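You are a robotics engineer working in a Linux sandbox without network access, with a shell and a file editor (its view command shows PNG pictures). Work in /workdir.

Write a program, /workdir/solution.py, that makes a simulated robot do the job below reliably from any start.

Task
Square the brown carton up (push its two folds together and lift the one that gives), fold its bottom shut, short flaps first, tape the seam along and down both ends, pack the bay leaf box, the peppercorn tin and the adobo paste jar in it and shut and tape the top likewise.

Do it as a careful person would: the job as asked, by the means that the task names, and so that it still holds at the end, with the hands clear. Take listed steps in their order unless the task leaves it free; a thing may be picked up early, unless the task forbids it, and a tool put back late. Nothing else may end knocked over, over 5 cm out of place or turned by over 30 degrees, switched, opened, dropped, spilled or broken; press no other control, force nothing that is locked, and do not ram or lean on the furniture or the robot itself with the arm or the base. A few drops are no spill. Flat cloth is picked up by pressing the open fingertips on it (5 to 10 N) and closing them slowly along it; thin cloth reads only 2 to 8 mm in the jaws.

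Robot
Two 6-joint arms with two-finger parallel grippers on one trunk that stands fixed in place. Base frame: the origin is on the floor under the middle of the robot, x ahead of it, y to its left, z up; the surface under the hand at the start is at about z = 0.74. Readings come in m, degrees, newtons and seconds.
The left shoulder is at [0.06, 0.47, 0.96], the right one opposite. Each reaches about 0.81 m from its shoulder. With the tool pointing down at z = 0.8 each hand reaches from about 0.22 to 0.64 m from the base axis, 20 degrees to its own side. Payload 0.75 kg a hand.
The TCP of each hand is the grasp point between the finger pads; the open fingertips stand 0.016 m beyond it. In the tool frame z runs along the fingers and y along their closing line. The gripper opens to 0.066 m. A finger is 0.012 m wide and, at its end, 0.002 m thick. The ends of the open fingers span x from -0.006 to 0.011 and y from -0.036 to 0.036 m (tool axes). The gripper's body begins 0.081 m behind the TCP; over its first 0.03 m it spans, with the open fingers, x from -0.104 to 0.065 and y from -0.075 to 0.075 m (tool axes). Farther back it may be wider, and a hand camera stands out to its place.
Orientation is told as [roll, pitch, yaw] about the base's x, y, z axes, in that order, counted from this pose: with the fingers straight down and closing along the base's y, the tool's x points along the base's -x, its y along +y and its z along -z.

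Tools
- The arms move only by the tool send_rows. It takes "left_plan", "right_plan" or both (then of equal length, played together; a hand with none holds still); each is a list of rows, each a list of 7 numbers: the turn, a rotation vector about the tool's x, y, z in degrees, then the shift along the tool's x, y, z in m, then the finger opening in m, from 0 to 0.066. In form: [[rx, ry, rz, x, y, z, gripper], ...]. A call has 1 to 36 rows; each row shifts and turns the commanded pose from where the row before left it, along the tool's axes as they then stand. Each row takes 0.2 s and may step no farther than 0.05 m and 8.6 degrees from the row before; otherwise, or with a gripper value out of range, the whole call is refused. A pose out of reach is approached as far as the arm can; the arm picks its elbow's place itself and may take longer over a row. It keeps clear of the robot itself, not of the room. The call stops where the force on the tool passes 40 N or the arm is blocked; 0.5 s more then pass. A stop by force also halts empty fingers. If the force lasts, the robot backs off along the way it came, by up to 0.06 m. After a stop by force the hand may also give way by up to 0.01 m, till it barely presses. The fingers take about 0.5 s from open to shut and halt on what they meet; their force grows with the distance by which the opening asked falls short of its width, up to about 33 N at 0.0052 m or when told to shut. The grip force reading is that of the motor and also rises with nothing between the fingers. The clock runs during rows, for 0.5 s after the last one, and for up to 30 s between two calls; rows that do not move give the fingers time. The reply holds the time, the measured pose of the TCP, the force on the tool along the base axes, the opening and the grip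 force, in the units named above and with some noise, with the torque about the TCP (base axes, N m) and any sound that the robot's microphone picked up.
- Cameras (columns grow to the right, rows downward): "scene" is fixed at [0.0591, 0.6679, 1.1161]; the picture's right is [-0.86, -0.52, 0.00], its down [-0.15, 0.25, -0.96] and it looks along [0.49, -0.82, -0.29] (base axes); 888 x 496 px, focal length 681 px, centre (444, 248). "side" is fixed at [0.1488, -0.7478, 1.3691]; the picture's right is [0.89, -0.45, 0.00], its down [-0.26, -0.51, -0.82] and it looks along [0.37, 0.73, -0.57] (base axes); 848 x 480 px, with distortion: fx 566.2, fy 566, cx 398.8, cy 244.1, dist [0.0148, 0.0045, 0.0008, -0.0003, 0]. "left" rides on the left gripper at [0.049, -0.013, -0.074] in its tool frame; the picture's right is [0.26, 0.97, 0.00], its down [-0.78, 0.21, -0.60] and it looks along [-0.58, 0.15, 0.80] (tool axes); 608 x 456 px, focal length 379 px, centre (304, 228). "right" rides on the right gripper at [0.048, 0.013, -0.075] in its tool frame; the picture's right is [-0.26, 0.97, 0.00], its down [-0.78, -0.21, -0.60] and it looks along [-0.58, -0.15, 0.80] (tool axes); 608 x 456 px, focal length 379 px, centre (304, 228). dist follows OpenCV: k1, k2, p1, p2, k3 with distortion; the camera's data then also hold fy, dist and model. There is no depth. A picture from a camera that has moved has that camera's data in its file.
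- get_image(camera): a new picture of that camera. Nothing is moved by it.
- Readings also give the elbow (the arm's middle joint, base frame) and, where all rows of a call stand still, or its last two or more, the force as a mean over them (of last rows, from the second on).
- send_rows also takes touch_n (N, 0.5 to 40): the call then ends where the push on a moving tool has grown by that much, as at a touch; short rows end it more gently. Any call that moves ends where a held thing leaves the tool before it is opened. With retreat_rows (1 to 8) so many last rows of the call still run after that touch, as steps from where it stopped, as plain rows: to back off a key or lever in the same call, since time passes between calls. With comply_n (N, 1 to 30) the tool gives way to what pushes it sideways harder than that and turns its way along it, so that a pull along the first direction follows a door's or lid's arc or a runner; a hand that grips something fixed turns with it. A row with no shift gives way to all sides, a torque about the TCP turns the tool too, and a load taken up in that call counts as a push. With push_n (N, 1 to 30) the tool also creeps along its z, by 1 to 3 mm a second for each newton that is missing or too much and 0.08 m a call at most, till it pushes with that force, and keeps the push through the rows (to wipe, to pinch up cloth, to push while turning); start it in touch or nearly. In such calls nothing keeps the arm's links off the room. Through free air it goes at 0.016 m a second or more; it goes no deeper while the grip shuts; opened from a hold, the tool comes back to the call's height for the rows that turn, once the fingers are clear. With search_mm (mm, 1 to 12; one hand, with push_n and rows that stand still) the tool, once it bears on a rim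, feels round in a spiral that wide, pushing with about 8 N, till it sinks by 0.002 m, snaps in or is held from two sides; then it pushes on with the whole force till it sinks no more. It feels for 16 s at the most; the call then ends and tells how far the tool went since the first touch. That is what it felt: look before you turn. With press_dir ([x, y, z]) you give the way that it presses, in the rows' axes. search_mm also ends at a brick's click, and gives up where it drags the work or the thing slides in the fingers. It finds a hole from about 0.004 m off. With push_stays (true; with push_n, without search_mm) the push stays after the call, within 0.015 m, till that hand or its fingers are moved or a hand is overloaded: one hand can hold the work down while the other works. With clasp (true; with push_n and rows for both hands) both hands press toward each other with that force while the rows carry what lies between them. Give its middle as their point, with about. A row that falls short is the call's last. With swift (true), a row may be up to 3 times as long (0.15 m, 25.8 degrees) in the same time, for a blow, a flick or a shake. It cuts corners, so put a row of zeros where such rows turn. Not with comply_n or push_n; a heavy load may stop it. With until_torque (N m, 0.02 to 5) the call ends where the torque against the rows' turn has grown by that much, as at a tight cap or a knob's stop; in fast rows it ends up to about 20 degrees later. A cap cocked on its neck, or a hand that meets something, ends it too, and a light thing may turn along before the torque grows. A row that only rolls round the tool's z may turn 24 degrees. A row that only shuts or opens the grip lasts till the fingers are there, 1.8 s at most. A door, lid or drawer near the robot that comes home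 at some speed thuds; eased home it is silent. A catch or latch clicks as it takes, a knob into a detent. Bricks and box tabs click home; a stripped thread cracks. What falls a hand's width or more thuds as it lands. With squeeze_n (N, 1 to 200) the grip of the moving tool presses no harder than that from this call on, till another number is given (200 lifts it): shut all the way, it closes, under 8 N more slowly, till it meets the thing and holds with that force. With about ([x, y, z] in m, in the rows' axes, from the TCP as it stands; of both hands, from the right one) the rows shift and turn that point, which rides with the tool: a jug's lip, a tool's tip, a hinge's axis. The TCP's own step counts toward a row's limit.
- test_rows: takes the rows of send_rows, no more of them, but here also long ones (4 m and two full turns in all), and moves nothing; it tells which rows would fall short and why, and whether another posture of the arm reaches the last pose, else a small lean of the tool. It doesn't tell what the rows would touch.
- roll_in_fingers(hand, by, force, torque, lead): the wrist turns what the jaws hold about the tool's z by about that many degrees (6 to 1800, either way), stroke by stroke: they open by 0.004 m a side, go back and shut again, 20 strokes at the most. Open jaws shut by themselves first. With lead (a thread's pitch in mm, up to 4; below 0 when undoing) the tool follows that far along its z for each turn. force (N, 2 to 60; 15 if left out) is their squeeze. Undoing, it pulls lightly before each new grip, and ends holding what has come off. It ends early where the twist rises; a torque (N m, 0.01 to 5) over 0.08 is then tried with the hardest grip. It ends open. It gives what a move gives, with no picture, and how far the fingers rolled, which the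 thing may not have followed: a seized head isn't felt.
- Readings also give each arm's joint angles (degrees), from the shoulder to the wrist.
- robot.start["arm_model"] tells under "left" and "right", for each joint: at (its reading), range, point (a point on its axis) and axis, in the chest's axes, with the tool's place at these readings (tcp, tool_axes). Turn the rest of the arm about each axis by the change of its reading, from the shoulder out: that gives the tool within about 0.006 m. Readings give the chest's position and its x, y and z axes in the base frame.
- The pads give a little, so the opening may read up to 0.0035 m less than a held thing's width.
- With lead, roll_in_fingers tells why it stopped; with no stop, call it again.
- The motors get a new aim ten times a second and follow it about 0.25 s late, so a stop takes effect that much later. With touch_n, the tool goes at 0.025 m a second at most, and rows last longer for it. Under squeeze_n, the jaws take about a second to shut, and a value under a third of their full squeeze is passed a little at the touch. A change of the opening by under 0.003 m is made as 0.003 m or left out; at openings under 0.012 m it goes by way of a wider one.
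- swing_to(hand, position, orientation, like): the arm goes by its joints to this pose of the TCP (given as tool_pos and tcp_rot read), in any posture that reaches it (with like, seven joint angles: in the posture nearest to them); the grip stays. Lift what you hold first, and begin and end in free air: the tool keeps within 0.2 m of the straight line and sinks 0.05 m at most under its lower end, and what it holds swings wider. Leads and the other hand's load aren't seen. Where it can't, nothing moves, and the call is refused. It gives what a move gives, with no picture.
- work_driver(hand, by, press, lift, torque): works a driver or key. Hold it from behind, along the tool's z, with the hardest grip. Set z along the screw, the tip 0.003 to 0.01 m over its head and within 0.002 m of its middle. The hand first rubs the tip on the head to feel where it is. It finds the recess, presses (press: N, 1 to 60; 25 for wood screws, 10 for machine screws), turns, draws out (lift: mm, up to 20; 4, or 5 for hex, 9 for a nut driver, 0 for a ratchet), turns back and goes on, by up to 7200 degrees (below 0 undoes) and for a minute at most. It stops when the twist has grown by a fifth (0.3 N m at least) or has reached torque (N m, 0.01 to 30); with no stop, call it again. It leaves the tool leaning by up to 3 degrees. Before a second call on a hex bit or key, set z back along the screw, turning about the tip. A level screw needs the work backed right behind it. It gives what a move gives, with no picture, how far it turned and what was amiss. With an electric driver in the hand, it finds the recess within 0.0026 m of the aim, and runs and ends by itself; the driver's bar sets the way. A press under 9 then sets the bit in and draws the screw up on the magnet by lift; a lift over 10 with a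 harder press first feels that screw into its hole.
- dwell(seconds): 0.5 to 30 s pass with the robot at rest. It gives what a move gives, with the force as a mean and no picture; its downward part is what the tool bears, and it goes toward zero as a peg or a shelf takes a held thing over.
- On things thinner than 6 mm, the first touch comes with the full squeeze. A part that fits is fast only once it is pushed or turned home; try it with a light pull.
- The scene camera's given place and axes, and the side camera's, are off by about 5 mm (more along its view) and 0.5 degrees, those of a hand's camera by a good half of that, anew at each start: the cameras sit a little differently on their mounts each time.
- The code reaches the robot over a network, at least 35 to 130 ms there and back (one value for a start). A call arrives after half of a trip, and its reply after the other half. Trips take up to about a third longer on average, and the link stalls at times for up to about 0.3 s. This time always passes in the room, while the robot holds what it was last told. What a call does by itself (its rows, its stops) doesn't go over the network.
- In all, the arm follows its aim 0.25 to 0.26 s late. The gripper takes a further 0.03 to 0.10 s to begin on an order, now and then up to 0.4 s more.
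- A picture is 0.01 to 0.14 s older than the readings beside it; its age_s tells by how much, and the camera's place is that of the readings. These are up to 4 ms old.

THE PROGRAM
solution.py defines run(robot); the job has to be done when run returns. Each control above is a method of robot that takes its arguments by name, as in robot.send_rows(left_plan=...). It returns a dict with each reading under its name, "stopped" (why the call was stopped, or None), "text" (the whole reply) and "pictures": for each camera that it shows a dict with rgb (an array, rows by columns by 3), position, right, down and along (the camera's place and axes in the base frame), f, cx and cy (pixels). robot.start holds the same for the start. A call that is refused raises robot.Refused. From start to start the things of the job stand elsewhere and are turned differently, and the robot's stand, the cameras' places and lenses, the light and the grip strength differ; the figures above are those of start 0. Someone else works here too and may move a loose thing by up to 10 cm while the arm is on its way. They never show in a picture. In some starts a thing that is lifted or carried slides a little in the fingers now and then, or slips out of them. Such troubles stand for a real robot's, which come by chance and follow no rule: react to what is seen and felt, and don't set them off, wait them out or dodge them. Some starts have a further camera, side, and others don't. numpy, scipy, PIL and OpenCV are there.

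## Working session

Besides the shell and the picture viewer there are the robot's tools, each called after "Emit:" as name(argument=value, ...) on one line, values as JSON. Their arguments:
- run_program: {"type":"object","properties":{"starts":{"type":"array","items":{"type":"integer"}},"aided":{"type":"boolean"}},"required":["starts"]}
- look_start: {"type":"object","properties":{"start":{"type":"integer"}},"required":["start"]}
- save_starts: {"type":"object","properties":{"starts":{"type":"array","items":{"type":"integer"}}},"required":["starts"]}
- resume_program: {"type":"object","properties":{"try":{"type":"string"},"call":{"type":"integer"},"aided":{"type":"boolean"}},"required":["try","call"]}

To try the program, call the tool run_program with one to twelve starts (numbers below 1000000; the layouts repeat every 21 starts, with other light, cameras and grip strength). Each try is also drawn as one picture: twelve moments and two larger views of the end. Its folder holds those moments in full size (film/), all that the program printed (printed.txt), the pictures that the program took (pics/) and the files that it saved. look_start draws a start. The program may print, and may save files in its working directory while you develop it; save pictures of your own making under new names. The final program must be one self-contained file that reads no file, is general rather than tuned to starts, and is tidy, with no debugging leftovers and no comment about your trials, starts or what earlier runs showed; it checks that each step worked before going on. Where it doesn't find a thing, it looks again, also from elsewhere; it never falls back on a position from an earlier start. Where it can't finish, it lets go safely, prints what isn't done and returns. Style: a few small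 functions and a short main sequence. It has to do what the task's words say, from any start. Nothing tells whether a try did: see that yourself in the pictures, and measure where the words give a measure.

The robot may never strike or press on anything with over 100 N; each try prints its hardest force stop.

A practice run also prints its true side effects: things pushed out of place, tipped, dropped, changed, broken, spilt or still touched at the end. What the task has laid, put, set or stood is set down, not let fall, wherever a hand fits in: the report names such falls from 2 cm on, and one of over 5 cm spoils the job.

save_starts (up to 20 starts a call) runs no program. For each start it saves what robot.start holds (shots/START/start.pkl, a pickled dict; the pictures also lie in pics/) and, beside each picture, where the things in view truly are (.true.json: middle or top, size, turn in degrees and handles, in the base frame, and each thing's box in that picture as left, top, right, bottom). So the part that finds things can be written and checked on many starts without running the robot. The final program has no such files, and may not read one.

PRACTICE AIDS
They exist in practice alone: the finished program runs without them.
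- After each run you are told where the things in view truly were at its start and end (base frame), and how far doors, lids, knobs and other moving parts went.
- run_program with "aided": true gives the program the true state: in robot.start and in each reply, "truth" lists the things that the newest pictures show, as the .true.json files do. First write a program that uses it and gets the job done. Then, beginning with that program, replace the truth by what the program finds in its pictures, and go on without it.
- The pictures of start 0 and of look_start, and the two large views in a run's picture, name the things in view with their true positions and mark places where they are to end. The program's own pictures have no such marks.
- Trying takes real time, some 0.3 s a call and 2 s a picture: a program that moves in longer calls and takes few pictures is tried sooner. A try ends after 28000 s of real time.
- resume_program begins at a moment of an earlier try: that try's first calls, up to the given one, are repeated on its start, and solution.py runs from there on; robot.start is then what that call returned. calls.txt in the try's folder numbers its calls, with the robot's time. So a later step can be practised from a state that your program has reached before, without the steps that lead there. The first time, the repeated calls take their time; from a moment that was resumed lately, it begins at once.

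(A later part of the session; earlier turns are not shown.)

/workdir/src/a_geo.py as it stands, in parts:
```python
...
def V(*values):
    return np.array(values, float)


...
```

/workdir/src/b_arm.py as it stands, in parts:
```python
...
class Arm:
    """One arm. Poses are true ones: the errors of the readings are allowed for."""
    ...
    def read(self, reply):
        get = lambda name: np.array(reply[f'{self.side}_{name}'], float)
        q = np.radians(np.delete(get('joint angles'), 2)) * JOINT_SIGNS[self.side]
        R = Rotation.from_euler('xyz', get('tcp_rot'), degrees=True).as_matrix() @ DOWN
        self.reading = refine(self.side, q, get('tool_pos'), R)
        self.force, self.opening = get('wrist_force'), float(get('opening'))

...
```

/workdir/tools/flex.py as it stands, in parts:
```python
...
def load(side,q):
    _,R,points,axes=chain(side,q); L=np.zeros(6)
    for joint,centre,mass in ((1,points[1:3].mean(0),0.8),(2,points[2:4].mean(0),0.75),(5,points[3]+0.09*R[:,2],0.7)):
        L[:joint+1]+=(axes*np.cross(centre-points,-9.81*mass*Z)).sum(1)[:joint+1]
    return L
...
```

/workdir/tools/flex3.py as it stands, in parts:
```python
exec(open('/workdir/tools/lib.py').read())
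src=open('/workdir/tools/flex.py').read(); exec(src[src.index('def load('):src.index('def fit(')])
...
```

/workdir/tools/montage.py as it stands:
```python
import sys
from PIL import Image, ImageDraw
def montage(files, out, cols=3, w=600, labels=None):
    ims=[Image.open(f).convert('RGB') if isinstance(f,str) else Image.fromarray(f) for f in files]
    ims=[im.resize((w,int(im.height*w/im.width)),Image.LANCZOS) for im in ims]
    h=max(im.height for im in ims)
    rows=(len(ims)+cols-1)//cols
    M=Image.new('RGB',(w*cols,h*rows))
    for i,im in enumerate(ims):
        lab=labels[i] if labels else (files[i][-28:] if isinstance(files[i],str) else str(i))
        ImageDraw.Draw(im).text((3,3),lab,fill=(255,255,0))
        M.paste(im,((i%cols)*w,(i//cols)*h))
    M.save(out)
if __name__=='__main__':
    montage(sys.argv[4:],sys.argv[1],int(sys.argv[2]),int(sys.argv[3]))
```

```bash
cd /workdir; cat > lq <<'EOF'
#!/bin/sh
# lq RUN pattern width maxlines : key lines of each start's log
cd /workdir; for d in runs/$1_start*; do echo "== ${d##*start}"; grep -E "$2" $d/log.txt | sed -e 's/ o0//g; s/ b [-0-9/]* t [-0-9/]* \([0-9]\)/ \1/' | cut -c1-${3:-130} | head -${4:-12}; done
EOF
chmod +x lq; ./lq 067 '\] (in|arc|turned|clasp) |TROUBLE' 120 8
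```

```text
== 42
TROUBLE stopped in row 5 (right hand): the force on the tool passed its limit at 40 N (the readings are from after the s
[118] in t=194 l:e-2/-1/3 F-1/18/7 r:e0/6/0 F-10/-13/1 o66 w 2.0 412/-105/742 -99/0
[119] arc t=198 l:e1/0/3 F-4/13/9 r:e0/-7/-2 F-3/-12/-6 o66 w 2.0 414/-103/762 -99/11
[120] arc t=202 l:e12/9/3 F3/5/7 r:e1/-0/5 F-8/-9/10 o66 w 79.8 417/-97/742 -100/0
[137] clasp t=239 l:e2/-1/1 F-2/13/4 r:e0/-1/-1 F-7/-9/2 o54 w 89.3 416/-110/742 -100/0
[138] turned t=245 l:e-32/-22/1 F-11/11/2 r:e-8/15/-1 F-9/1/4 o54 w 73.7 412/-62/742 -103/0
TROUBLE the carton did not turn over @ ['<lambda>', 'turn_over']
[159] clasp t=277 l:e6/3/2 F0/12/4 r:e2/-2/-2 F-8/-14/2 o54 w 65.4 472/15/742 -107/0
== 43
[71] in t=147 l:e-1/-4/0 F9/8/2 r:e4/3/3 F-6/-13/4 o66 w 2.0 407/-139/742 -100/0
[72] arc t=151 l:e-1/-3/1 F-3/12/5 r:e3/-11/0 F-1/-12/-6 o66 w 2.0 408/-137/762 -100/10
[73] arc t=155 l:e46/42/1 F7/17/5 J6/-1/0/1/0/0 r:e24/-53/-1 F-12/-33/10 o66 J-7/-1/1/-4/1/-2 w 2.2 453/-85/782 -103/22
TROUBLE the walls did not rise with the fingers @ ['square_up', 'square']
[107] in t=208 l:e-2/-6/2 F3/11/2 r:e-0/3/-1 F-6/-14/5 o66 w 2.0 402/-136/742 -98/0
[108] arc t=212 l:e-2/-5/2 F-0/8/6 r:e1/-11/-2 F-2/-12/-5 o66 w 2.0 403/-133/762 -97/11
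TROUBLE stopped in row 18 (right hand): the arm was blocked (hand on something outside); the commanded pose is now the m
[139] in t=259 l:e-1/-5/2 F0/17/2 r:e-0/4/-1 F-6/-17/4 o66 w 2.0 400/-137/742 -97/0
== 44
[97] in t=155 l:e5/-4/3 F6/12/2 r:e1/3/1 F-3/-14/2 o66 w 2.0 403/-107/742 -97/0
[98] arc t=159 l:e6/-3/3 F2/9/6 r:e3/-10/-1 F-3/-15/-5 o66 w 2.0 405/-104/762 -97/11
TROUBLE stopped in row 18 (right hand): the arm was blocked (hand on something outside); the commanded pose is now the m
[133] in t=212 l:e-0/-3/3 F-4/17/5 r:e2/3/1 F-7/-12/0 o66 w 2.0 395/-103/742 -96/0
[134] arc t=216 l:e0/-3/3 F0/10/7 r:e3/-12/-2 F-1/-13/-4 o66 w 2.1 395/-102/761 -95/10
[135] arc t=220 l:e13/11/2 F3/7/6 r:e3/-3/5 F-8/-8/7 o66 w 78.2 405/-92/742 -99/0
[150] clasp t=254 l:e4/2/-2 F-7/16/4 r:e1/1/2 F-1/-11/-4 o54 w 94.2 395/-113/742 -95/0
[151] turned t=260 l:e-28/-19/-0 F-11/11/3 r:e-8/17/2 F-6/-0/4 o54 w 124.2 363/-189/882 -121/94
== 46
[94] in t=171 l:e-3/-4/3 F-2/18/3 r:e-2/2/-0 F-3/-16/4 o66 w 2.0 399/-126/742 -94/0
[95] arc t=174 l:e-3/-3/3 F-9/16/8 r:e4/-12/0 F-1/-14/-3 o66 w 2.1 402/-124/763 -93/11
TROUBLE stopped in row 16 (right hand): the arm was blocked (hand on something outside); the commanded pose is now the m
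[126] in t=220 l:e1/-0/3 F-7/22/6 r:e1/6/1 F-6/-14/2 o66 w 2.0 399/-117/742 -94/0
[127] arc t=224 l:e0/-0/3 F-5/14/8 r:e2/-9/-1 F-2/-14/-4 o66 w 2.1 399/-116/762 -94/11
[128] arc t=228 l:e11/9/2 F4/4/2 r:e3/1/5 F-8/-8/13 o66 w 80.7 406/-110/742 -96/0
[142] clasp t=261 l:e2/2/0 F-3/13/3 r:e1/-1/-0 F-6/-10/5 o54 w 90.6 400/-119/742 -94/0
[143] turned t=267 l:e-31/-20/4 F-11/9/2 r:e-9/18/2 F-7/1/4 o54 w 82.9 398/-91/742 -101/0
== 48
TROUBLE the flat carton could not be moved to its place @ ['square_up', 'place_flat']
TROUBLE the flat carton could not be moved to its place @ ['square_up', 'place_flat']
TROUBLE the flat carton could not be moved to its place @ ['square_up', 'place_flat']
TROUBLE stopped in row 7 (right hand): the force on the tool passed its limit at 40 N (the readings are from after the s
== 50
[103] in t=166 l:e-0/-4/5 F3/9/2 r:e-1/5/-3 F7/-15/-5 o66 w 2.0 382/-188/742 -83/0
[104] arc t=170 l:e-0/-5/6 F-3/10/7 r:e-1/-9/-2 F1/-13/-5 o66 w 2.0 381/-186/763 -83/11
[105] arc t=174 l:e1/-3/8 F5/-3/-2 r:e8/-19/2 F-3/-14/5 o66 w 2.0 383/-161/808 -82/38
[139] in t=235 l:e-1/-1/4 F-8/20/4 r:e-2/7/-1 F3/-13/-5 o66 w 2.0 372/-187/742 -80/0
[140] arc t=238 l:e-2/-2/5 F-5/15/7 r:e-2/-8/-2 F2/-13/-5 o66 w 2.0 371/-186/762 -81/11
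TROUBLE stopped in row 14 (right hand): the arm was blocked (hand on something outside); the commanded pose is now the m
TROUBLE stopped in row 6 (right hand): the force on the tool passed its limit at 40 N (the readings are from after the s
[184] in t=299 l:e1/-1/4 F-8/20/3 r:e-2/7/-1 F7/-12/-4 o66 w 2.0 374/-189/742 -79/0
== 52
[94] in t=168 l:e-1/-4/3 F-4/20/4 r:e1/5/-0 F-2/-14/5 o66 w 2.0 423/-38/742 -91/0
[95] arc t=172 l:e-1/-4/3 F-1/10/7 r:e3/-10/-2 F-2/-13/-5 o66 w 2.0 423/-38/742 -91/0
TROUBLE stopped in row 15 (right hand): the arm was blocked (hand on something outside); the commanded pose is now the m
[124] in t=216 l:e1/-2/3 F-2/18/6 r:e0/6/-2 F-3/-14/1 o66 w 2.0 400/-101/742 -95/0
[125] arc t=219 l:e1/-2/3 F-3/12/8 r:e-0/-9/-4 F-1/-14/-6 o66 w 2.0 400/-100/762 -94/11
TROUBLE stopped in row 14 (right hand): the arm was blocked (hand on something outside); the commanded pose is now the m
[156] in t=264 l:e3/-4/3 F-4/19/4 r:e1/5/-1 F-4/-14/4 o66 w 2.0 400/-103/742 -95/0
[157] arc t=268 l:e3/-4/3 F-0/10/6 r:e1/-10/-3 F-3/-14/-6 o66 w 2.0 401/-102/762 -95/11
== 53
TROUBLE the flat carton could not be moved to its place @ ['square_up', 'place_flat']
[136] in t=215 l:e-5/-5/2 F-2/13/3 r:e-3/6/-1 F-2/-12/2 o66 w 2.0 396/-106/742 -86/0
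[137] arc t=219 l:e-5/-7/3 F-1/8/9 r:e3/-7/-1 F1/-10/-5 o66 w 2.1 397/-104/763 -86/11
TROUBLE stopped in row 14 (right hand): the arm was blocked (hand on something outside); the commanded pose is now the m
[167] in t=262 l:e0/-8/4 F1/11/2 r:e1/7/-0 F1/-12/1 o66 w 2.0 392/-106/742 -85/0
[168] arc t=266 l:e0/-8/5 F0/6/4 r:e-0/-7/-0 F1/-11/-5 o66 w 2.1 392/-105/763 -85/11
TROUBLE stopped in row 14 (right hand): the arm was blocked (hand on something outside); the commanded pose is now the m
[196] in t=306 l:e-0/-10/5 F1/9/3 r:e-3/6/-2 F-2/-12/1 o66 w 2.0 388/-108/742 -84/0
== 56
TROUBLE stopped in row 3 (right hand): the force on the tool passed its limit at 44 N (the readings are from after the s
TROUBLE the flat carton could not be moved to its place @ ['square_up', 'place_flat']
TROUBLE stopped in row 4 (right hand): the force on the tool passed its limit at 40 N (the readings are from after the s
[226] in t=338 l:e-2/-6/4 F-5/22/3 r:e-1/4/-3 F7/-15/-3 o66 w 2.0 368/-216/742 -89/0
[227] arc t=342 l:e-4/-10/6 F2/3/4 r:e-1/2/-1 F2/-4/-6 o66 w 2.0 367/-214/768 -89/14
[228] arc t=346 l:e-1/-2/5 F5/-0/-0 r:e10/-20/2 F-7/-19/13 o66 w 2.0 372/-188/808 -88/38
TROUBLE the walls did not rise with the fingers @ ['square_up', 'square']
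== 58
TROUBLE stopped in row 2 (right hand): the force on the tool passed its limit at 40 N (the readings are from after the s
TROUBLE stopped in row 6 (right hand): the force on the tool passed its limit at 40 N (the readings are from after the s
TROUBLE stopped in row 2 (right hand): the force on the tool passed its limit at 40 N (the readings are from after the s
[123] in t=198 l:e-2/-5/6 F-1/17/6 r:e3/3/0 F-2/-14/2 o66 w 2.0 358/-142/742 -94/0
[124] arc t=201 l:e-2/-5/6 F-4/16/11 r:e4/-12/-0 F-1/-15/-4 o66 w 2.1 359/-140/763 -93/11
TROUBLE stopped in row 15 (right hand): the arm was blocked (hand on something outside); the commanded pose is now the m
== 59
TROUBLE stopped in row 4 (right hand): the force on the tool passed its limit at 40 N (the readings are from after the s
TROUBLE stopped in row 6 (right hand): the force on the tool passed its limit at 40 N (the readings are from after the s
TROUBLE stopped in row 6 (right hand): the force on the tool passed its limit at 40 N (the readings are from after the s
TROUBLE stopped in row 6 (right hand): the force on the tool passed its limit at 40 N (the readings are from after the s
== 61
TROUBLE the flat carton could not be moved to its place @ ['square_up', 'place_flat']
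[125] in t=216 l:e2/-5/5 F-2/18/3 r:e-0/3/-2 F-3/-15/2 o66 w 2.0 390/-116/742 -92/0
[126] arc t=219 l:e2/-7/6 F-4/13/8 r:e3/-12/-1 F0/-13/-5 o66 w 2.1 391/-114/763 -92/11
TROUBLE stopped in row 14 (right hand): the arm was blocked (hand on something outside); the commanded pose is now the m
[154] in t=260 l:e3/-5/5 F3/14/2 r:e1/3/0 F-8/-14/2 o66 w 2.0 391/-119/742 -95/0
[155] arc t=264 l:e4/-5/5 F-2/12/8 r:e3/-11/-1 F-1/-15/-5 o66 w 2.1 392/-117/763 -95/11
TROUBLE stopped in row 17 (right hand): the arm was blocked (hand on something outside); the commanded pose is now the m
[185] in t=307 l:e0/-2/4 F-6/23/7 r:e3/4/0 F-3/-12/0 o66 w 2.9 392/-119/742 -98/0
```

```bash
cd /workdir; ls runs | tr '\n' ' ' | cut -c1-2500; echo; grep -H -E "\] (in|arc|press|over) " runs/06[0-5]*/log.txt runs/05*/log.txt 2>/dev/null | sed -e 's/ o0//g; s/ b [-0-9/]* t [-0-9/]* \([0-9]\)/ \1/; s/log.txt//; s/runs.//' | cut -c1-150 | head -60
```

```text
002_start1 003_start6 004_start10 004_start18 004_start6 005_start6 006_start6 008_start10 008_start16 008_start18 008_start20 008_start26 008_start27 008_start31 008_start48 008_start5 008_start52 008_start6 008_start8 009_start10 010_start10 011_start10 012_start10 013_start10 014_start10 015_start10 016_start10 017_start10 018_start10 019_start10 020_start10 021_start10 022_start10 023_start10 024_start10 025_start10 026_start10 027_start10 028_start10 029_start10 030_start10 031_start10 032_start10 033_start10 034_start10 035_start10 036_start10 037_start10 038_start10 039_start10 040_start10 041_start10 042_start10 043_start10 044_start10 045_start10 046_start10 047_start10 048_start10 049_start10 050_start10 051_start10 052_start10 053_start10 054_start10 055_start10 056_start10 057_start10 058_start10 059_start10 060_start10 060_start29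 061_start10 062_start10 063_start10 064_start10 065_start10 066_start21 066_start22 066_start23 066_start24 066_start25 066_start26 066_start27 066_start29 066_start32 066_start35 066_start37 066_start39 067_start42 067_start43 067_start44 067_start46 067_start48 067_start50 067_start52 067_start53 067_start56 067_start58 067_start59 067_start61 

065_start10/:[101] in t=178 l:e-4/-4/2 F-6/21/5 r:e1/4/-2 F-4/-13/1 o66 w 2.0 392/-97/742 -92/0
065_start10/:[102] arc t=182 l:e-5/-5/2 F-1/9/6 r:e-0/-0/-1 F-2/-8/-6 o66 w 30.0 390/-99/743 -92/0
065_start10/:[103] arc t=186 l:e-1/-1/3 F5/-2/-3 r:e2/2/5 F-6/-7/11 o66 w 85.3 393/-95/745 -92/2
065_start10/:[104] press t=187 l:e-1/-1/3 F6/-2/-4 r:e2/2/6 F-1/-4/28 o65 w 85.5 393/-95/745 -92/2
065_start10/:[107] over t=200 l:e-1/1/0 F6/-3/-3 r:e8/-1/14 F-9/-11/21 o66 w 135.0 399/-94/742 -93/0
050_start10/:[78] over t=150 l:e-1/1/3 F2/-2/-3 r:e-0/-5/-6 F-13/-16/5 o66 w 135.0 434/2/742 -100/0
050_start10/:[83] over t=166 l:e-1/1/5 F2/-1/-3 r:e2/-6/-5 F-14/-17/5 o66 w 135.0 441/17/742 -99/0
054_start10/:[47] in t=92 l:e-1/-4/2 F-0/17/5 r:e-1/5/0 F-9/-15/5 o66 w 2.0 402/-100/742 -95/0
054_start10/:[48] arc t=96 l:e-1/-5/2 F-3/11/5 r:e-2/0/-1 F-2/-9/-6 o66 w 30.0 401/-103/743 -95/0
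054_start10/:[49] arc t=100 l:e1/-1/3 F6/-2/-3 r:e2/2/6 F-6/-7/10 o66 w 85.2 404/-99/745 -94/1
054_start10/:[50] press t=101 l:e1/-1/3 F6/-3/-4 r:e2/2/7 F-4/-5/26 o66 w 85.4 404/-99/745 -94/2
054_start10/:[53] over t=114 l:e-1/4/-2 F4/-3/-5 r:e4/1/14 F-8/-11/21 o66 w 135.0 407/-96/742 -94/0
```

```bash
cd /workdir; ls old dev tools; diff old/src_066/e_carton.py src/e_carton.py | head -80
```

```text
dev:
e20.py
e21.py
e22.py
e23.py
f0.py
h2.py
harness.py

old:
core.py
drv.py
drv0.py
e1.py
e10.py
e11.py
e12.py
e13.py
e14.py
e15.py
e16.py
e17.py
e18.py
e19.py
e2.py
e3.py
e4.py
e5.py
e6.py
e7.py
e8.py
e9.py
f0.py
lib0.py
src_064
src_066

tools:
calib1.py
calib2.py
calib3.py
calib4.py
common.py
crop.py
dry.py
dry2.py
dryf.sh
ed.py
flex.py
flex2.py
flex3.py
gunreach.py
lagfit.py
lagfit2.py
layouts.py
lib.py
montage.py
pickviews.py
plans.py
plotlay.py
roller.py
servo1.py
stiff.py
18a19,21
>     p, R, grip, push = path[-1]
>     if np.linalg.norm(arm.miss()[:2]) > 0.004:
>         rig.go(None, (p + arm.miss() * V(1, 1, 0), R, grip, push))
23c26
< def at_left_fold(flat, gap=0, height=-0.001, tilt=25, push=NONE):
---
> def at_left_fold(flat, gap=0, height=-0.001, tilt=32, push=NONE):
40c43
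<     return (at_left_fold(flat, tilt=np.interp(angle, (30, 75), (25, 38)), push=flat.u * (push @ flat.u) - Z),
---
>     return (at_left_fold(flat, tilt=np.interp(angle, (30, 75), (32, 38)), push=flat.u * (push @ flat.u) - Z),
44,45c47,48
< def square(rig, flat):
<     """Opens the flat carton, and bends it past square so that it springs back to square."""
---
> def square(rig, flat, first, last):
>     """Raises the walls of the lying carton from one angle to another, past square, from which it springs back."""
47,48c50,51
<     rig.travel(at_left_fold(flat, 0.01, 0.09), at_right_fold(flat, 0, gap=0.012, lift=0.09))
<     rig.go(at_left_fold(flat, 0.008, 0.012), at_right_fold(flat, 0, gap=0.012, lift=0.02), 0.02)
---
>     rig.travel(at_left_fold(flat, 0.01, 0.09), at_right_fold(flat, first, gap=0.012, lift=0.09))
>     rig.go(at_left_fold(flat, 0.008, 0.012), at_right_fold(flat, first, gap=0.012, lift=0.02), 0.02)
50c53
<     rig.go(at_left_fold(flat, 0.008, push=-Z), at_right_fold(flat, 0, gap=0.012), 0.005)
---
>     rig.go(at_left_fold(flat, 0.008, push=-Z), at_right_fold(flat, first, gap=0.012), 0.005)
52,53c55,56
<     rig.go(None, at_right_fold(flat, 0), 0.005)
<     rig.go(*squeezing(flat, 0))
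---
>     rig.go(None, at_right_fold(flat, first), 0.005)
>     rig.go(*squeezing(flat, first))
55,57c58,63
<     for angles in (np.arange(2, 31, 2), np.arange(33, 85, 3)):
<         rig.move(*zip(*[squeezing(flat, angle) for angle in angles]))
<         show('arc')
---
>     for angles in (range(2, 31, 2), range(33, 85, 3)):
>         if angles[-1] > first:
>             rig.move(*zip(*[squeezing(flat, angle) for angle in angles if angle > first]))
>             show('arc')
>             if max(np.linalg.norm(arm.miss()) for arm in rig.arms) > 0.022:
>                 raise Trouble('the walls did not rise with the fingers')
64c70
<     rig.move(right=[pressing(angle) for angle in range(87, 139, 3)])
---
>     rig.move(right=[pressing(angle) for angle in np.linspace(87, last, 18)])
67c73
<     rig.move(right=[at_right_fold(flat, angle, lift=0.002) for angle in range(135, 89, -3)])
---
>     rig.move(right=[at_right_fold(flat, angle, lift=0.002) for angle in np.linspace(last - 3, 90, 16)])
71d76
<     return flat
78c83
<     left = frame(site.u * cosd(12) - Z * sind(12), -site.v)
---
>     left = frame(site.u * cosd(21) - Z * sind(21), -site.v)
122c127
<             for side, axes in ((1, pointing(veer - 70, 83)), (-1, pointing(veer + 100, 62)))]
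---
>             for side, axes in ((1, pointing(veer - 72, 72)), (-1, pointing(veer + 100, 62)))]
128c133
<     rig.travel(*[raised(pose, 0.06) for pose in steering(start, wall, 0.025)])
---
>     rig.travel(*[raised(pose, 0.13) for pose in steering(start, wall, 0.03)])
139c144
<     rig.go(*[raised(pose, 0.08) for pose in steering(end, wall, 0.035)])
---
>     rig.go(*[raised(pose, 0.14) for pose in steering(end, wall, 0.035)])
```

```bash
cd /workdir; python3 - <<'EOF'
import pickle,json,glob
L=pickle.load(open('runs/067_start43/log.pkl','rb'))
seen={}
for e in L[:50]:
    for t in e['rep'].get('truth',[]):
        if 'carton' in t['name']: seen.setdefault(t['name'],t)
for k,t in seen.items(): print({a:b for a,b in t.items() if a not in('box','boxes')})
EOF
ls shots | head -3; ls shots/$(ls shots | head -1); sed -n 1,60p tools/lib.py | cut -c1-200
```

```text
{'name': 'brown carton', 'centre': [0.482, -0.207, 0.742], 'size': [0.22, 0.101, 0.004], 'yaw': -95.0, 'tilt': 0, 'foot_top_z': [0.74, 0.743]}
{'name': 'brown carton inside', 'top': [0.438, -0.203, 0.818], 'size': [0.208, 0.138], 'yaw': -95.0}
{'name': 'brown carton left bottom flap', 'centre': [0.401, -0.164, 0.748], 'handles': [[0.369, -0.185, 0.749]], 'moves': 'turns', 'axis': [-0.09, -1.0, 0.03], 'pivot': [0.439, -0.167, 0.748], 'now': 0.0, 'shut_open': [90.0, 0.0]}
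{'name': 'brown carton front bottom flap', 'centre': [0.394, -0.199, 0.742], 'handles': [[0.367, -0.16, 0.742]], 'moves': 'turns', 'axis': [0.09, 1.0, 0.0], 'pivot': [0.432, -0.202, 0.742], 'now': 0.0, 'shut_open': [90.0, 0.0]}
{'name': 'brown carton back bottom flap', 'centre': [0.38, -0.348, 0.751], 'handles': [[0.347, -0.381, 0.751]], 'moves': 'turns', 'axis': [-0.09, -1.0, 0.0], 'pivot': [0.418, -0.351, 0.751], 'now': 0.0, 'shut_open': [90.0, 0.0]}
{'name': 'brown carton left wall', 'centre': [0.485, -0.172, 0.748], 'moves': 'turns', 'axis': [-1.0, 0.09, 0.0], 'pivot': [0.478, -0.246, 0.749], 'now': 2.0, 'shut_open': [90.0, 0.0]}
{'name': 'brown carton right bottom flap', 'centre': [0.381, -0.383, 0.744], 'handles': [[0.353, -0.357, 0.744]], 'moves': 'turns', 'axis': [0.09, 1.0, -0.03], 'pivot': [0.419, -0.387, 0.744], 'now': -0.0, 'shut_open': [90.0, 0.0]}
{'name': 'brown carton back wall', 'centre': [0.469, -0.356, 0.751], 'moves': 'turns', 'axis': [-1.0, 0.09, 0.0], 'pivot': [0.459, -0.465, 0.749], 'now': 178.0, 'shut_open': [90.0, 0.0]}
{'name': 'brown carton right wall', 'centre': [0.465, -0.391, 0.744], 'moves': 'turns', 'axis': [-1.0, 0.09, 0.0], 'pivot': [0.472, -0.316, 0.743], 'now': 2.0, 'shut_open': [90.0, 0.0]}
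{'name': 'brown carton left top flap', 'centre': [0.57, -0.179, 0.748], 'handles': [[0.599, -0.182, 0.748]], 'moves': 'turns', 'axis': [0.09, 1.0, -0.03], 'pivot': [0.532, -0.176, 0.748], 'now': 0.0, 'shut_open': [90.0, 0.0]}
{'name': 'brown carton front top flap', 'centre': [0.571, -0.215, 0.742], 'handles': [[0.6, -0.217, 0.742]], 'moves': 'turns', 'axis': [-0.09, -1.0, 0.0], 'pivot': [0.533, -0.211, 0.742], 'now': 0.0, 'shut_open': [90.0, 0.0]}
{'name': 'brown carton back top flap', 'centre': [0.557, -0.364, 0.751], 'handles': [[0.587, -0.366, 0.751]], 'moves': 'turns', 'axis': [0.09, 1.0, 0.0], 'pivot': [0.519, -0.36, 0.751], 'now': 0.0, 'shut_open': [90.0, 0.0]}
{'name': 'brown carton right top flap', 'centre': [0.55, -0.398, 0.744], 'handles': [[0.58, -0.401, 0.744]], 'moves': 'turns', 'axis': [-0.09, -1.0, 0.03], 'pivot': [0.512, -0.395, 0.744], 'now': -0.0, 'shut_open': [90.0, 0.0]}
0
1
10
pics
start.pkl
import sys, pickle, json, glob, time
sys.path.insert(0,'/workdir/tools')
for _f in sorted(glob.glob('/workdir/src/[a-x]_*.py')): exec(compile(open(_f).read(),_f,'exec'))
np.set_printoptions(precision=4, suppress=True, linewidth=170)
from montage import montage
def layout(s):
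    T={}
    for f in glob.glob(f'/workdir/shots/{s}/pics/*.true.json'):
        for t in json.load(open(f))['things']: T[t['name'].replace('brown carton ','')]=t
    i=T['inside']; B=turn(Z,i['yaw']); c=V(*i['top'][:2],TABLE)+B@V(0,0.0447,0)
    return T,c,i['yaw']
def rectify(view,o,ea,eb,ra,rb,res,grid=0.01,gamma=0.7):
    a=np.arange(ra[0],ra[1],res); b=np.arange(rb[1],rb[0],-res); A,B=np.meshgrid(a,b)
    u=view.pixels(o+A[...,None]*ea+B[...,None]*eb).astype(np.float32)
    im=cv2.remap(view.rgb,u[...,0],u[...,1],cv2.INTER_CUBIC); im=(255*(np.clip(im,0,255)/255.)**gamma).astype(np.uint8)
    if grid:
        ov=im.copy()
        for k in range(int(np.ceil(ra[0]/grid)),int(ra[1]/grid)+1):
            x=int(round((k*grid-ra[0])/res)); cv2.line(ov,(x,0),(x,len(b)),(0,255,255) if k%5==0 else (0,90,255),1)
        for k in range(int(np.ceil(rb[0]/grid)),int(rb[1]/grid)+1):
            y=int(round((rb[1]-k*grid)/res)); cv2.line(ov,(0,y),(len(a),y),(0,255,255) if k%5==0 else (0,90,255),1)
        im=cv2.addWeighted(im,0.7,ov,0.3,0)
        for k in range(int(np.ceil(ra[0]/grid/5)),int(ra[1]/grid/5)+1): cv2.putText(im,str(int(round(k*5000*grid))),(int((k*5*grid-ra[0])/res),12),0,0.45,(255,255,0))
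        for k in range(int(np.ceil(rb[0]/grid/5)),int(rb[1]/grid/5)+1): cv2.putText(im,str(int(round(k*5000*grid))),(0,int((rb[1]-k*5*grid)/res)),0,0.45,(255,255,0))
    return im
def loadpic(f):
    p=json.load(open(f.replace('.png','.json'))); p={k:np.array(v) if isinstance(v,list) else v for k,v in p.items()}; p['rgb']=cv2.imread(f)[...,::-1].copy(); return p
class FakeArm:
    def __init__(s,side,pic,errors,opening=OPEN,near=None):
        s.side=side; s.errors=errors; s.opening=opening; place,axes=mount(side)
        R=np.column_stack([pic['right'],pic['down'],pic['along']])@axes.T; U,_,W=np.linalg.svd(R); R=U@W
        s.reading=near if near is not None else inverse(side,pic['position']-R@place,R)
def views_of(run, errors=None, upto=10**6):
    """Hand-camera views of a run: (call, View, truth so far)."""
    d=glob.glob(f'/workdir/runs/{run}')[0]; log=pickle.load(open(d+'/log.pkl','rb')); fs=[f for f in sorted(glob.glob(d+'/pics/*.png')) if '/000_' not in f]
    n=sum(e['name']=='get_image' for e in log); fs=fs[len(fs)-n:]; k=0; T={}; out=[]
    if errors is None and glob.glob(d+'/ck_*.pkl'): errors={s:a['errors'] for s,a in pickle.load(open(glob.glob(d+'/ck_*.pkl')[0],'rb'))['arms'].items()}
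    for e in log:
        for t in e['rep'].get('truth',[]): T[t['name'].replace('brown carton ','')]=dict(t,call=e['call'])
        if e['name']=='get_image':
            side=e['kw']['camera']; f=fs[k]; k+=1
            if side not in('left','right') or e['call']>upto: continue
            assert side in f,(f,side)
            A=Arm.__new__(Arm); A.__dict__.update(e['arms'][side]); A.errors=errors[side] if errors else A.errors
            v=View(A,loadpic(f)); v.file=f; out.append((e['call'],v,dict(T)))
    return out
```

```bash
cd /workdir; ./lq 067 '\] (beside|clasp|turned|down|free) ' 150 7 | grep -A7 -E "== (44|46|61)"; grep -E '\] (beside|clasp|turned|down|free) ' runs/065_start10/log.txt | sed -e 's/ o0//g; s/ b [-0-9/]* t [-0-9/]* \([0-9]\)/ \1/' | head -7;  ./lq 067 '\] (pressed|slid) |saw flat' 150 9 | grep -A9 -E "== (48|56)"; ls runs/067_start44/film runs/067_start44/pics | head -30
```

```text
== 44
[141] free t=240 l:e-1/1/1 F5/-2/-2 r:e1/-4/1 F1/1/-5 o66 w 90.9 395/-108/742 -96/0
[148] beside t=251 l:e-0/1/-1 F1/-2/4 r:e-0/-0/0 F6/-0/-8 o54 w 90.9 395/-108/742 -96/0
[150] clasp t=254 l:e4/2/-2 F-7/16/4 r:e1/1/2 F-1/-11/-4 o54 w 94.2 395/-113/742 -95/0
[151] turned t=260 l:e-28/-19/-0 F-11/11/3 r:e-8/17/2 F-6/-0/4 o54 w 124.2 363/-189/882 -121/94
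[152] down t=262 l:e-24/-23/30 F-6/8/17 r:e-7/17/2 F-7/-1/6 o54 w 126.8 370/-192/866 -122/90
[155] free t=266 l:e-3/1/-5 F10/-7/-4 r:e-4/5/0 F6/-2/-6 o54 w 90.3 443/-184/866 -95/90
[169] clasp t=290 l:e2/3/3 F-0/9/2 r:e5/-3/-1 F-8/-8/3 w 90.3 443/-182/866 -95/90
== 46
[134] free t=248 l:e-2/4/2 F3/-2/-2 r:e-1/-0/1 F1/0/-6 o66 w 90.5 399/-121/742 -94/0
[140] beside t=258 l:e-1/1/0 F-6/5/4 r:e-1/-1/-1 F-6/-1/4 o54 w 90.5 399/-121/742 -94/0
[142] clasp t=261 l:e2/2/0 F-3/13/3 r:e1/-1/-0 F-6/-10/5 o54 w 90.6 400/-119/742 -94/0
[143] turned t=267 l:e-31/-20/4 F-11/9/2 r:e-9/18/2 F-7/1/4 o54 w 82.9 398/-91/742 -101/0
[144] down t=269 l:e-31/-22/13 F-4/5/8 r:e-7/17/-1 F-6/0/5 o54 w 82.2 398/-91/742 -101/0
[147] free t=273 l:e1/4/1 F10/-6/-3 r:e-5/1/-1 F2/1/-5 o54 w 90.8 410/-92/742 -104/0
[164] beside t=301 l:e1/-0/-1 F-4/2/1 r:e0/-2/-2 F2/1/3 o54 w 90.7 410/-92/742 -104/0
--
== 61
[193] free t=335 l:e-1/3/-1 F5/-3/-2 r:e-1/-1/0 F0/1/-6 o66 w 90.9 387/-119/742 -100/0
[202] beside t=348 l:e-1/1/-1 F2/-1/3 r:e-0/-0/1 F5/1/-10 o54 w 90.9 387/-119/742 -100/0
[204] clasp t=351 l:e2/0/-0 F-0/10/2 r:e1/0/2 F-3/-9/-2 o54 w 90.5 387/-120/742 -99/0
[205] turned t=357 l:e-31/-21/1 F-10/11/2 r:e-9/15/2 F-7/2/4 o54 w 77.3 391/-83/742 -104/0
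[206] down t=359 l:e-31/-24/12 F-2/2/8 r:e-8/15/2 F-6/-0/6 o54 w 76.3 391/-83/742 -104/0
[209] free t=362 l:e-0/1/-2 F11/-8/-4 r:e-4/1/0 F1/1/-6 o54 w 90.9 393/-83/742 -104/0
[225] beside t=386 l:e-0/-1/-0 F-6/5/5 r:e-1/-1/0 F5/0/-10 o54 w 90.9 393/-83/742 -104/0
[109] free t=206 l:e-2/2/1 F5/-2/-2 r:e-0/-0/-1 F0/-0/-6 o66 w 90.9 391/-99/742 -93/0
[116] beside t=219 l:e-0/-0/0 F-5/4/4 r:e1/0/-1 F-6/-1/5 o54 w 90.9 391/-99/742 -93/0
[118] clasp t=222 l:e-0/-0/-0 F-4/13/4 r:e3/1/-2 F-6/-10/4 o54 w 90.9 392/-99/742 -92/0
[119] turned t=228 l:e0/3/-1 F-8/18/2 r:e1/4/-1 F-8/-7/3 o54 w 85.9 327/-169/904 -97/90
[120] down t=230 l:e2/1/9 F-5/18/7 r:e3/2/2 F-9/-9/10 o54 w 87.7 329/-174/866 -97/90
[123] free t=234 l:e-2/1/-3 F11/-8/-5 r:e1/2/-1 F3/-0/-6 o54 w 87.9 329/-174/866 -96/90
== 48
      saw flat carton [ 0.406 -0.175] -79.6 err [-3 -3] 1.4  share 0.75 views 2
[82] pressed t=134 l:e-4/0/-2 F1/0/1 o66 r:e4/2/4 F-3/-5/28 o66 w 2.0 397/-98/742 -81/0
[84] slid t=137 l:e-4/0/-2 F2/-0/1 o66 r:e8/-4/4 F11/5/14 o64 w 2.0 389/-102/742 -83/0
      saw flat carton [ 0.392 -0.182] -83.3 err [-5 -5] -0.3  share 0.81 views 2
[92] pressed t=149 l:e-4/0/-2 F1/0/-0 o66 r:e0/-0/4 F-6/-6/29 o66 w 2.0 388/-102/742 -83/0
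[93] slid t=151 l:e-4/0/-2 F1/0/-0 o66 r:e-0/-1/3 F-3/-2/34 o66 w 2.0 389/-102/742 -84/0
      saw flat carton [ 0.394 -0.181] -84.0 err [-4 -5] 0.0  share 0.83 views 2
[104] pressed t=165 l:e-4/0/-2 F-0/0/-0 o66 r:e3/3/4 F-2/-2/27 o66 w 2.0 390/-101/742 -84/0
[105] slid t=167 l:e-4/0/-2 F1/-1/-0 o66 r:e3/1/4 F-0/-0/25 o66 w 2.0 390/-101/742 -84/0
--
== 56
      saw flat carton [ 0.436 -0.279] -70.2 err [-5 -8] -1.2  share 0.80 views 2
[82] pressed t=142 l:e-4/1/0 F1/-0/-0 o66 r:e1/1/4 F-10/-6/33 o66 w 2.0 414/-201/742 -69/0
[84] slid t=146 l:e-4/1/0 F1/-0/1 o66 r:e10/-2/5 F14/3/18 o64 w 2.0 363/-215/742 -84/0
      saw flat carton [ 0.364 -0.296] -85.1 err [-7 -7] -1.1  share 0.82 views 2
[95] pressed t=160 l:e-4/1/1 F0/-0/0 o66 r:e-0/-1/4 F-11/-7/37 o66 w 2.0 363/-215/742 -84/0
[96] slid t=162 l:e-4/1/1 F1/-0/-1 o66 r:e0/1/4 F-1/0/34 o66 w 2.0 364/-215/742 -85/0
      saw flat carton [ 0.365 -0.297] -86.2 err [-7 -7] -1.2  share 0.82 views 2
[106] pressed t=175 l:e-4/1/1 F1/-1/0 o66 r:e0/1/4 F-10/-7/32 o65 w 2.0 365/-215/742 -85/0
[107] slid t=177 l:e-4/1/1 F0/1/-1 o66 r:e2/3/4 F3/2/30 o66 w 2.0 366/-215/742 -85/0
runs/067_start44/film:
00_0s.png
01_35s.png
02_75s.png
03_97s.png
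04_124s.png
05_155s.png
06_223s.png
07_279s.png
08_344s.png
09_428s.png
10_593s.png
11_689s.png

runs/067_start44/pics:
000_left.json
000_left.png
000_right.json
000_right.png
000_scene.json
000_scene.png
000_side.json
000_side.png
004_right.json
004_right.png
006_right.json
006_right.png
009_right.json
009_right.png
011_right.json
```

```bash
cd /workdir; cat src/h_plan.py
```

```text
# ---------------------------------------------------------------- choosing where to work

HAND_POINTS = np.vstack([block(*[np.linspace(low, high, 2 + int((high - low) / 0.035)) for low, high in part]) for part in (
    ((-0.017, 0.027), (-0.075, 0.075), (-0.1, -0.076)), ((0.027, 0.068), (-0.035, 0.035), (-0.095, -0.073)),
    ((-0.04, 0.035), (-0.035, 0.035), (-0.23, -0.1)), ((-0.12, -0.063), (-0.045, 0.045), (-0.142, -0.1)))])
FLAT_RIM = flat_outline()[0][::3] * V(1, 1, 0)


def rim_points(kind):
    """Points round the foot of a thing."""
    *half, radius, _ = kind.hull
    steps = block(np.linspace(-1, 1, 9), (-1, 1), [0]), block((-1, 1), np.linspace(-1, 1, 9), [0])
    return np.array([step * V(*half, 0) + radius * unit(step) for step in np.vstack(steps)])


def over(value, limit, scale):
    return (max(0.0, value - limit) / scale) ** 2


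class Room:
    """Where the things stand, and between which distances from the robot there is known to be bare table."""

    def __init__(self, front, back):
        self.front, self.back, self.things = front, back, {}

    def note(self, kind, site):
        self.things[kind.name] = (kind, site)
        return site

    def site(self, kind):
        return self.things[kind.name][1]

    def gap(self, points, without=()):
        """The least distance from points to a thing; below zero within one."""
        least = 1.0
        for kind, site in self.things.values():
            if not any(kind is other for other in without):
                *half, radius, top = kind.hull
                local = (points - site.place) @ site.axes
                beyond = np.abs(local[:, :2]) - half
                side = np.linalg.norm(np.maximum(beyond, 0), axis=1) + np.minimum(beyond.max(1), 0) - radius
                up = local[:, 2] - top
                least = min(least, np.where(np.minimum(side, up) > 0, np.hypot(side, up), np.maximum(side, up)).min())
        return least

    def crowding(self, points, without=()):
        """A cost that grows as a thing's foot comes near other things or the back of the table."""
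        return over(-self.gap(points, without), -0.022, 0.008) + over(points[:, 0].max(), self.back - 0.005, 0.008)

    def strain(self, side, pose, without=(), margin=0.018):
        """A cost that grows as a hand nears the end of its reach, a straight wrist, the robot's own frame or a thing."""
        p, R, grip = pose[:3]
        wrist = p - R[:, 2] * HAND
        span, q = np.linalg.norm(wrist - SHOULDER[side]), posture(side, p, R)
        hand = p + np.vstack([HAND_POINTS, *finger_points(grip)]) @ R.T
        joints = 30 if q is None else over(0.3, q[4], 0.05) + over(q[1], JOINT_MAX[1] - 0.06, 0.02)
        return (joints + over(span, 0.568, 0.008) + over(0.2, span, 0.02)
                + over(np.interp(wrist[2], (0.91, 0.97), (0.17, 0.14)), wrist[0], 0.015) * (side == 'left')
                + over(-self.gap(hand, without), -margin, 0.008))

    def strains(self, pairs, without=()):
        return [self.strain(side, pose, without) for pair in pairs for side, pose in zip(SHOULDER, pair)]


def best_site(costs, liked, seeds, leeway=V(0.05, 0.05, 10)):
    """The site with the least sum of costs, and otherwise nearest to one that is liked."""
    site = lambda x: Site(liked.place + V(x[0], x[1], 0), liked.yaw + x[2])
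    score = lambda x: -sum(costs(site(x))) - np.sum((x / leeway) ** 2)
    x = max((climb(score, V(*seed), V(0.03, 0.03, 8)) for seed in seeds), key=score)
    say('    site', site(x).place[:2].round(3), '%.0f' % site(x).yaw, 'cost %.1f' % -score(x), {i: round(float(c), 1) for i, c in enumerate(costs(site(x))) if c > 0.5})
    return site(x)


SEEDS = [(0, 0, 0), (-0.06, -0.03, 0), (0.03, -0.02, -15), (0, -0.05, 20)]
HOME = Site(V(0.41, -0.18, TABLE), -98)


def squaring_site(room, start):
    """Where both hands get at the flat carton's folds, and can clasp it once it is open."""
    def costs(flat):
        pairs = [(at_left_fold(flat, 0.008), at_right_fold(flat, 0, gap=0.012)),
                 (at_left_fold(flat, 0.028, 0.004, 38), at_right_fold(flat, 138)),
                 tumbling(flat.moved(u=-0.008), UPEND, False, 0.02)]
        return [*room.strains(pairs, [GUN]), over(room.front + 0.08, flat.place[0], 0.01),
                *[room.crowding(start.toward(flat, t).points(FLAT_RIM), [GUN]) for t in (0.6, 1)]]
    return best_site(costs, Site(V(0.4, -0.11, TABLE), -95), SEEDS, V(0.05, 0.05, 20))


def closing_poses(rim):
    return [(left_on_short(rim, 80), right_on_short(rim, -rim.u, -18)), (left_on_near(rim, -30), wedging(rim, -0.12, OPEN)),
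            (left_on_near(rim, 72), rolling(rim, 0.2, 0.07)), (bracing(rim, 0.02), right_on_far(rim, -10)),
            (holding(rim), rolling(rim, -0.02, 0.07))]


def closing_site(room, lie, without):
    """Where the upper flaps can be shut and taped."""
    def costs(box):
        return [*room.strains(closing_poses(box.moved(z=MIDDLE[lie] + RIM)), without),
                room.crowding(box.points(rim_points(BOX)), without)]
    return best_site(costs, HOME, SEEDS)


def landing_site(room, how, liked, free):
    """Where near a liked site a tumble can end, with some free space between the carton and other things."""
    def costs(box):
        foot = box.points(rim_points(BOX))
        return [*room.strains([tumbling(box, how, True, gap) for gap in (0, 0.035)], [GUN]), room.crowding(foot, [GUN]),
                over(-room.gap(foot, [GUN]), -free, 0.015)]
    return best_site(costs, liked, SEEDS[:1], V(0.04, 0.05, 8))


def lying_site(room):
    def costs(box):
        pairs = [tumbling(box, LAY_BACK, True, 0.02), tumbling(box, STAND_UP, False, 0.02)]
        return [*room.strains(pairs, [GUN]), room.crowding(box.points(block((-END, 0, END), (-0.055, 0.127), [0])), [GUN])]
    return best_site(costs, HOME, SEEDS)


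def turning_site(room, height):
    """Where the carton can be turned end for end."""
    def costs(box):
        pairs = [steering(Site(box.at(0, 0, height), yaw), wall, 0.015) for yaw, wall in ((-130, 180), (-130, 270), (-220, 270), (-220, 360))]
        return [*room.strains(pairs, [GUN]), room.crowding(box.points(drum(0, 0, math.hypot(END, SIDE_WALL), [0])), [GUN])]
    return best_site(costs, HOME, SEEDS[:2])


def parking_site(room, home, flat, boxes):
    """Where near its home the gun is out of the way of the flat carton and the right hand."""
    poses = [at_right_fold(flat, 0, gap=0.012)] + [tumbling(box, how, done, 0.03)[1] for box, how, done in boxes]

    def costs(gun):
        alone = Room(room.front, room.back)
        alone.note(GUN, gun)
        return [*[alone.strain('right', pose, margin=0.022) for pose in poses], over(home.place[1] - gun.place[1], 0.19, 0.005),
                over(-alone.gap(flat.points(FLAT_RIM)), -0.03, 0.008), alone.strain('right', raised(pivoting(gun, 44), 0.07), [GUN])]
    return best_site(costs, home, [(0, 0, 0), (0, -0.18, 0)], V(0.02, 0.1, 5))
```

```bash
cd /workdir; cat tools/crop.py | head -20; python3 - <<'EOF'
import cv2,numpy as np
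a=cv2.imread('start0/pics/000_left.png'); print(a.shape)
b=cv2.imread('runs/067_start44/film/05_155s.png'); print(b.shape)
c=cv2.imread('runs/067_start44/film/06_223s.png')
h=456
r=lambda im: cv2.resize(im,(int(im.shape[1]*h/im.shape[0]),h))
cv2.imwrite('view/a.png',np.hstack([a,r(b)]))
EOF
grep -n "def finger_points" -A12 src/c_see.py
```

```text
import sys
from PIL import Image, ImageDraw
# crop.py l t r b scale cols files...
l,t,r,b=map(int,sys.argv[1:5]); s=float(sys.argv[5]); cols=int(sys.argv[6]); fs=sys.argv[7:]
w,h=int((r-l)*s),int((b-t)*s); out=Image.new('RGB',(w*cols,h*((len(fs)+cols-1)//cols)))
for i,f in enumerate(fs):
    im=Image.open(f).convert('RGB').crop((l,t,r,b)).resize((w,h),Image.LANCZOS); im=im.point(lambda x:min(255,int(255*(x/255)**0.7))); ImageDraw.Draw(im).text((3,3),f[-16:],fill='yellow'); out.paste(im,(w*(i%cols),h*(i//cols)))
out.save('/workdir/view/a.png')
(456, 608, 3)
(400, 640, 3)
28:def finger_points(opening):
29-    """Points on the hull of each finger, in the tool's frame."""
30-    finger = np.vstack([block((-0.002 - 0.02 * t, 0.007 + 0.026 * t), opening / 2 + V(0.003 * t, 0.002 + 0.022 * t), [z])
31-                        for t, z in ((0, 0.016), (0.25, 0.003), (0.5, -0.01), (1, -0.036), (1, -0.06))])
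32-    return finger, finger * V(1, -1, 1)
33-
34-
35-def disc(radius):
36-    return cv2.getStructuringElement(cv2.MORPH_ELLIPSE, (2 * radius + 1,) * 2)
37-
38-
39-def sample(image, pixels, outside=0):
40-    return map_coordinates(image, [pixels[..., 1], pixels[..., 0]], order=1, cval=outside)
```

View /workdir/view/a.png

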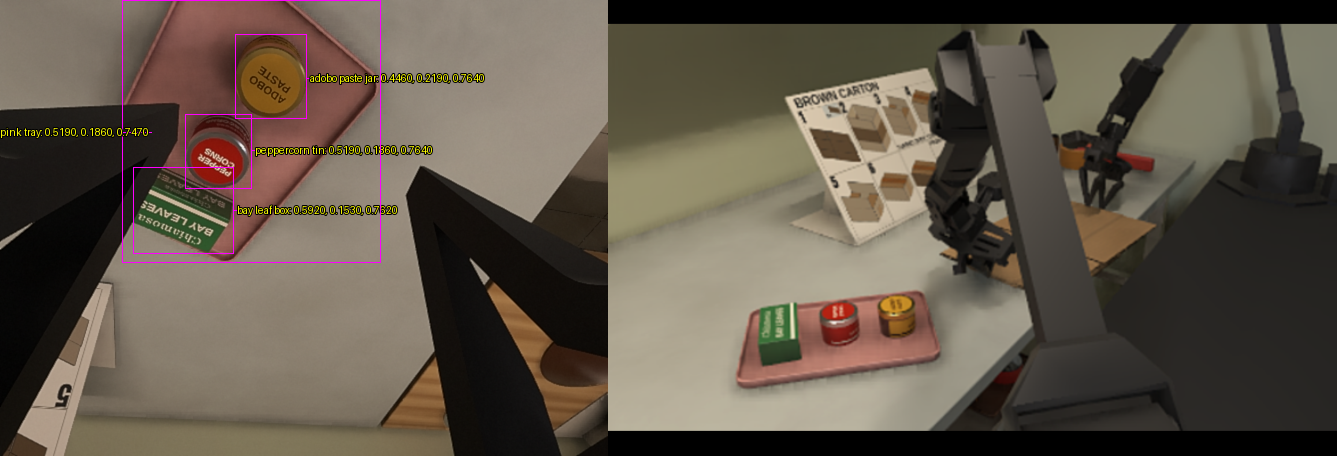

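```bash
cd /workdir; cat > tools/clasp.py <<'EOF'
exec(open('/workdir/tools/lib.py').read())
for run,calls in [a.split(':') for a in sys.argv[1:]]:
    log=pickle.load(open(glob.glob(f'/workdir/runs/{run}')[0]+'/log.pkl','rb')); lo,hi=map(int,calls.split('-'))
    for e in log:
        if lo<=e['call']<=hi:
            T={t['name'].replace('brown carton ',''):t for t in e['rep'].get('truth',[])}; out=[run,e['call']]
            for side in('left','right'):
                A=Arm.__new__(Arm); A.__dict__.update(e['arms'][side]); A.read(e['rep']); p,R=A.at; w=T.get(side+' wall')
                tip=p+R@V(0.003,0,0.016)
                out+=[side[0],(tip*1000).round().astype(int),'wall',w and (V(*w['centre'])*1000).astype(int),w and w['now'],'q',np.degrees(A.reading).round().astype(int)]
            print(*out)
EOF
python3 tools/clasp.py 067_start46:140-145 067_start44:150-153 065_start10:116-121
```

```text
067_start46 140 l [388  15 849] wall [408  -9 819] 90.5 q [ -36   39  101 -101   53   49] r [ 369 -254  849] wall [ 391 -232  819] 90.5 q [   0   35  128   92   80 -141]
067_start46 141 l [389  -3 850] wall [408  -7 819] 90.6 q [ -38   40   98 -102   52   47] r [ 370 -234  849] wall [ 392 -230  819] 90.6 q [   3   35  128   95   79 -140]
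067_start46 142 l [390  -4 849] wall [407  -6 819] 90.6 q [ -38   40   98 -102   51   47] r [ 372 -234  849] wall [ 392 -230  819] 90.6 q [   3   35  127   95   79 -140]
067_start46 143 l [419 -96 934] wall [417   9 818] 82.9 q [-42  48  63 -79  54  12] r [ 411 -284  931] wall [ 375 -210  818] 82.9 q [ -5  34 115  88  97 -38]
067_start46 144 l [419 -98 900] wall [417   9 818] 82.2 q [-42  51  64 -84  54  19] r [ 413 -285  885] wall [ 375 -211  818] 82.2 q [ -6  42 113  87  96 -43]
067_start46 145 l [430 -92 902] wall [421  12 821] 85.3 q [-41  51  63 -84  54  18] r [ 421 -300  884] wall [ 380 -208  821] 85.3 q [ -8  42 113  87  96 -44]
067_start44 150 l [392  10 846] wall [405   4 819] 94.2 q [ -35   40   98 -102   55   47] r [ 367 -218  852] wall [ 387 -218  819] 94.2 q [   7   33  130   99   78 -139]
067_start44 151 l [422 -95 930] wall [496 -89 872] 124.2 q [-41  48  62 -82  55  13] r [ 412 -285  931] wall [ 383 -281  879] 124.2 q [ -5  34 116  87  97 -36]
067_start44 152 l [ 426 -100  917] wall [504 -92 866] 126.8 q [-41  51  62 -87  55  19] r [ 413 -285  888] wall [ 388 -282  866] 126.8 q [ -5  41 114  87  97 -41]
067_start44 153 l [433 -93 913] wall [509 -93 866] 119.5 q [-40  51  63 -88  55  20] r [ 420 -297  886] wall [ 410 -293  871] 119.5 q [ -7  42 114  87  96 -42]
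065_start10 116 l [373  39 849] wall [396  14 819] 90.9 q [ -36   40  109 -110   62   61] r [ 367 -228  848] wall [ 387 -209  819] 90.9 q [   6   35  126   88   82 -137]
065_start10 117 l [372  20 848] wall [396  14 819] 90.8 q [ -38   41  107 -112   59   60] r [ 369 -208  848] wall [ 387 -209  819] 90.8 q [   9   36  125   91   81 -137]
065_start10 118 l [372  19 848] wall [397  14 819] 90.9 q [ -38   41  106 -112   59   59] r [ 370 -208  848] wall [ 388 -209  819] 90.9 q [   9   36  125   91   81 -137]
065_start10 119 l [451 -73 929] wall [416 -72 901] 85.9 q [-40  51  65 -89  55  22] r [ 421 -298  929] wall [ 390 -294  907] 85.9 q [ -6  35 114  82 100 -36]
065_start10 120 l [453 -75 895] wall [417 -74 866] 87.7 q [-40  55  64 -92  56  27] r [ 424 -300  888] wall [ 392 -296  866] 87.7 q [ -7  42 112  82  99 -42]
065_start10 121 l [452 -75 889] wall [417 -75 866] 87.9 q [-40  56  64 -93  56  28] r [ 424 -301  885] wall [ 392 -297  866] 87.9 q [ -7  43 112  82  99 -42]
```

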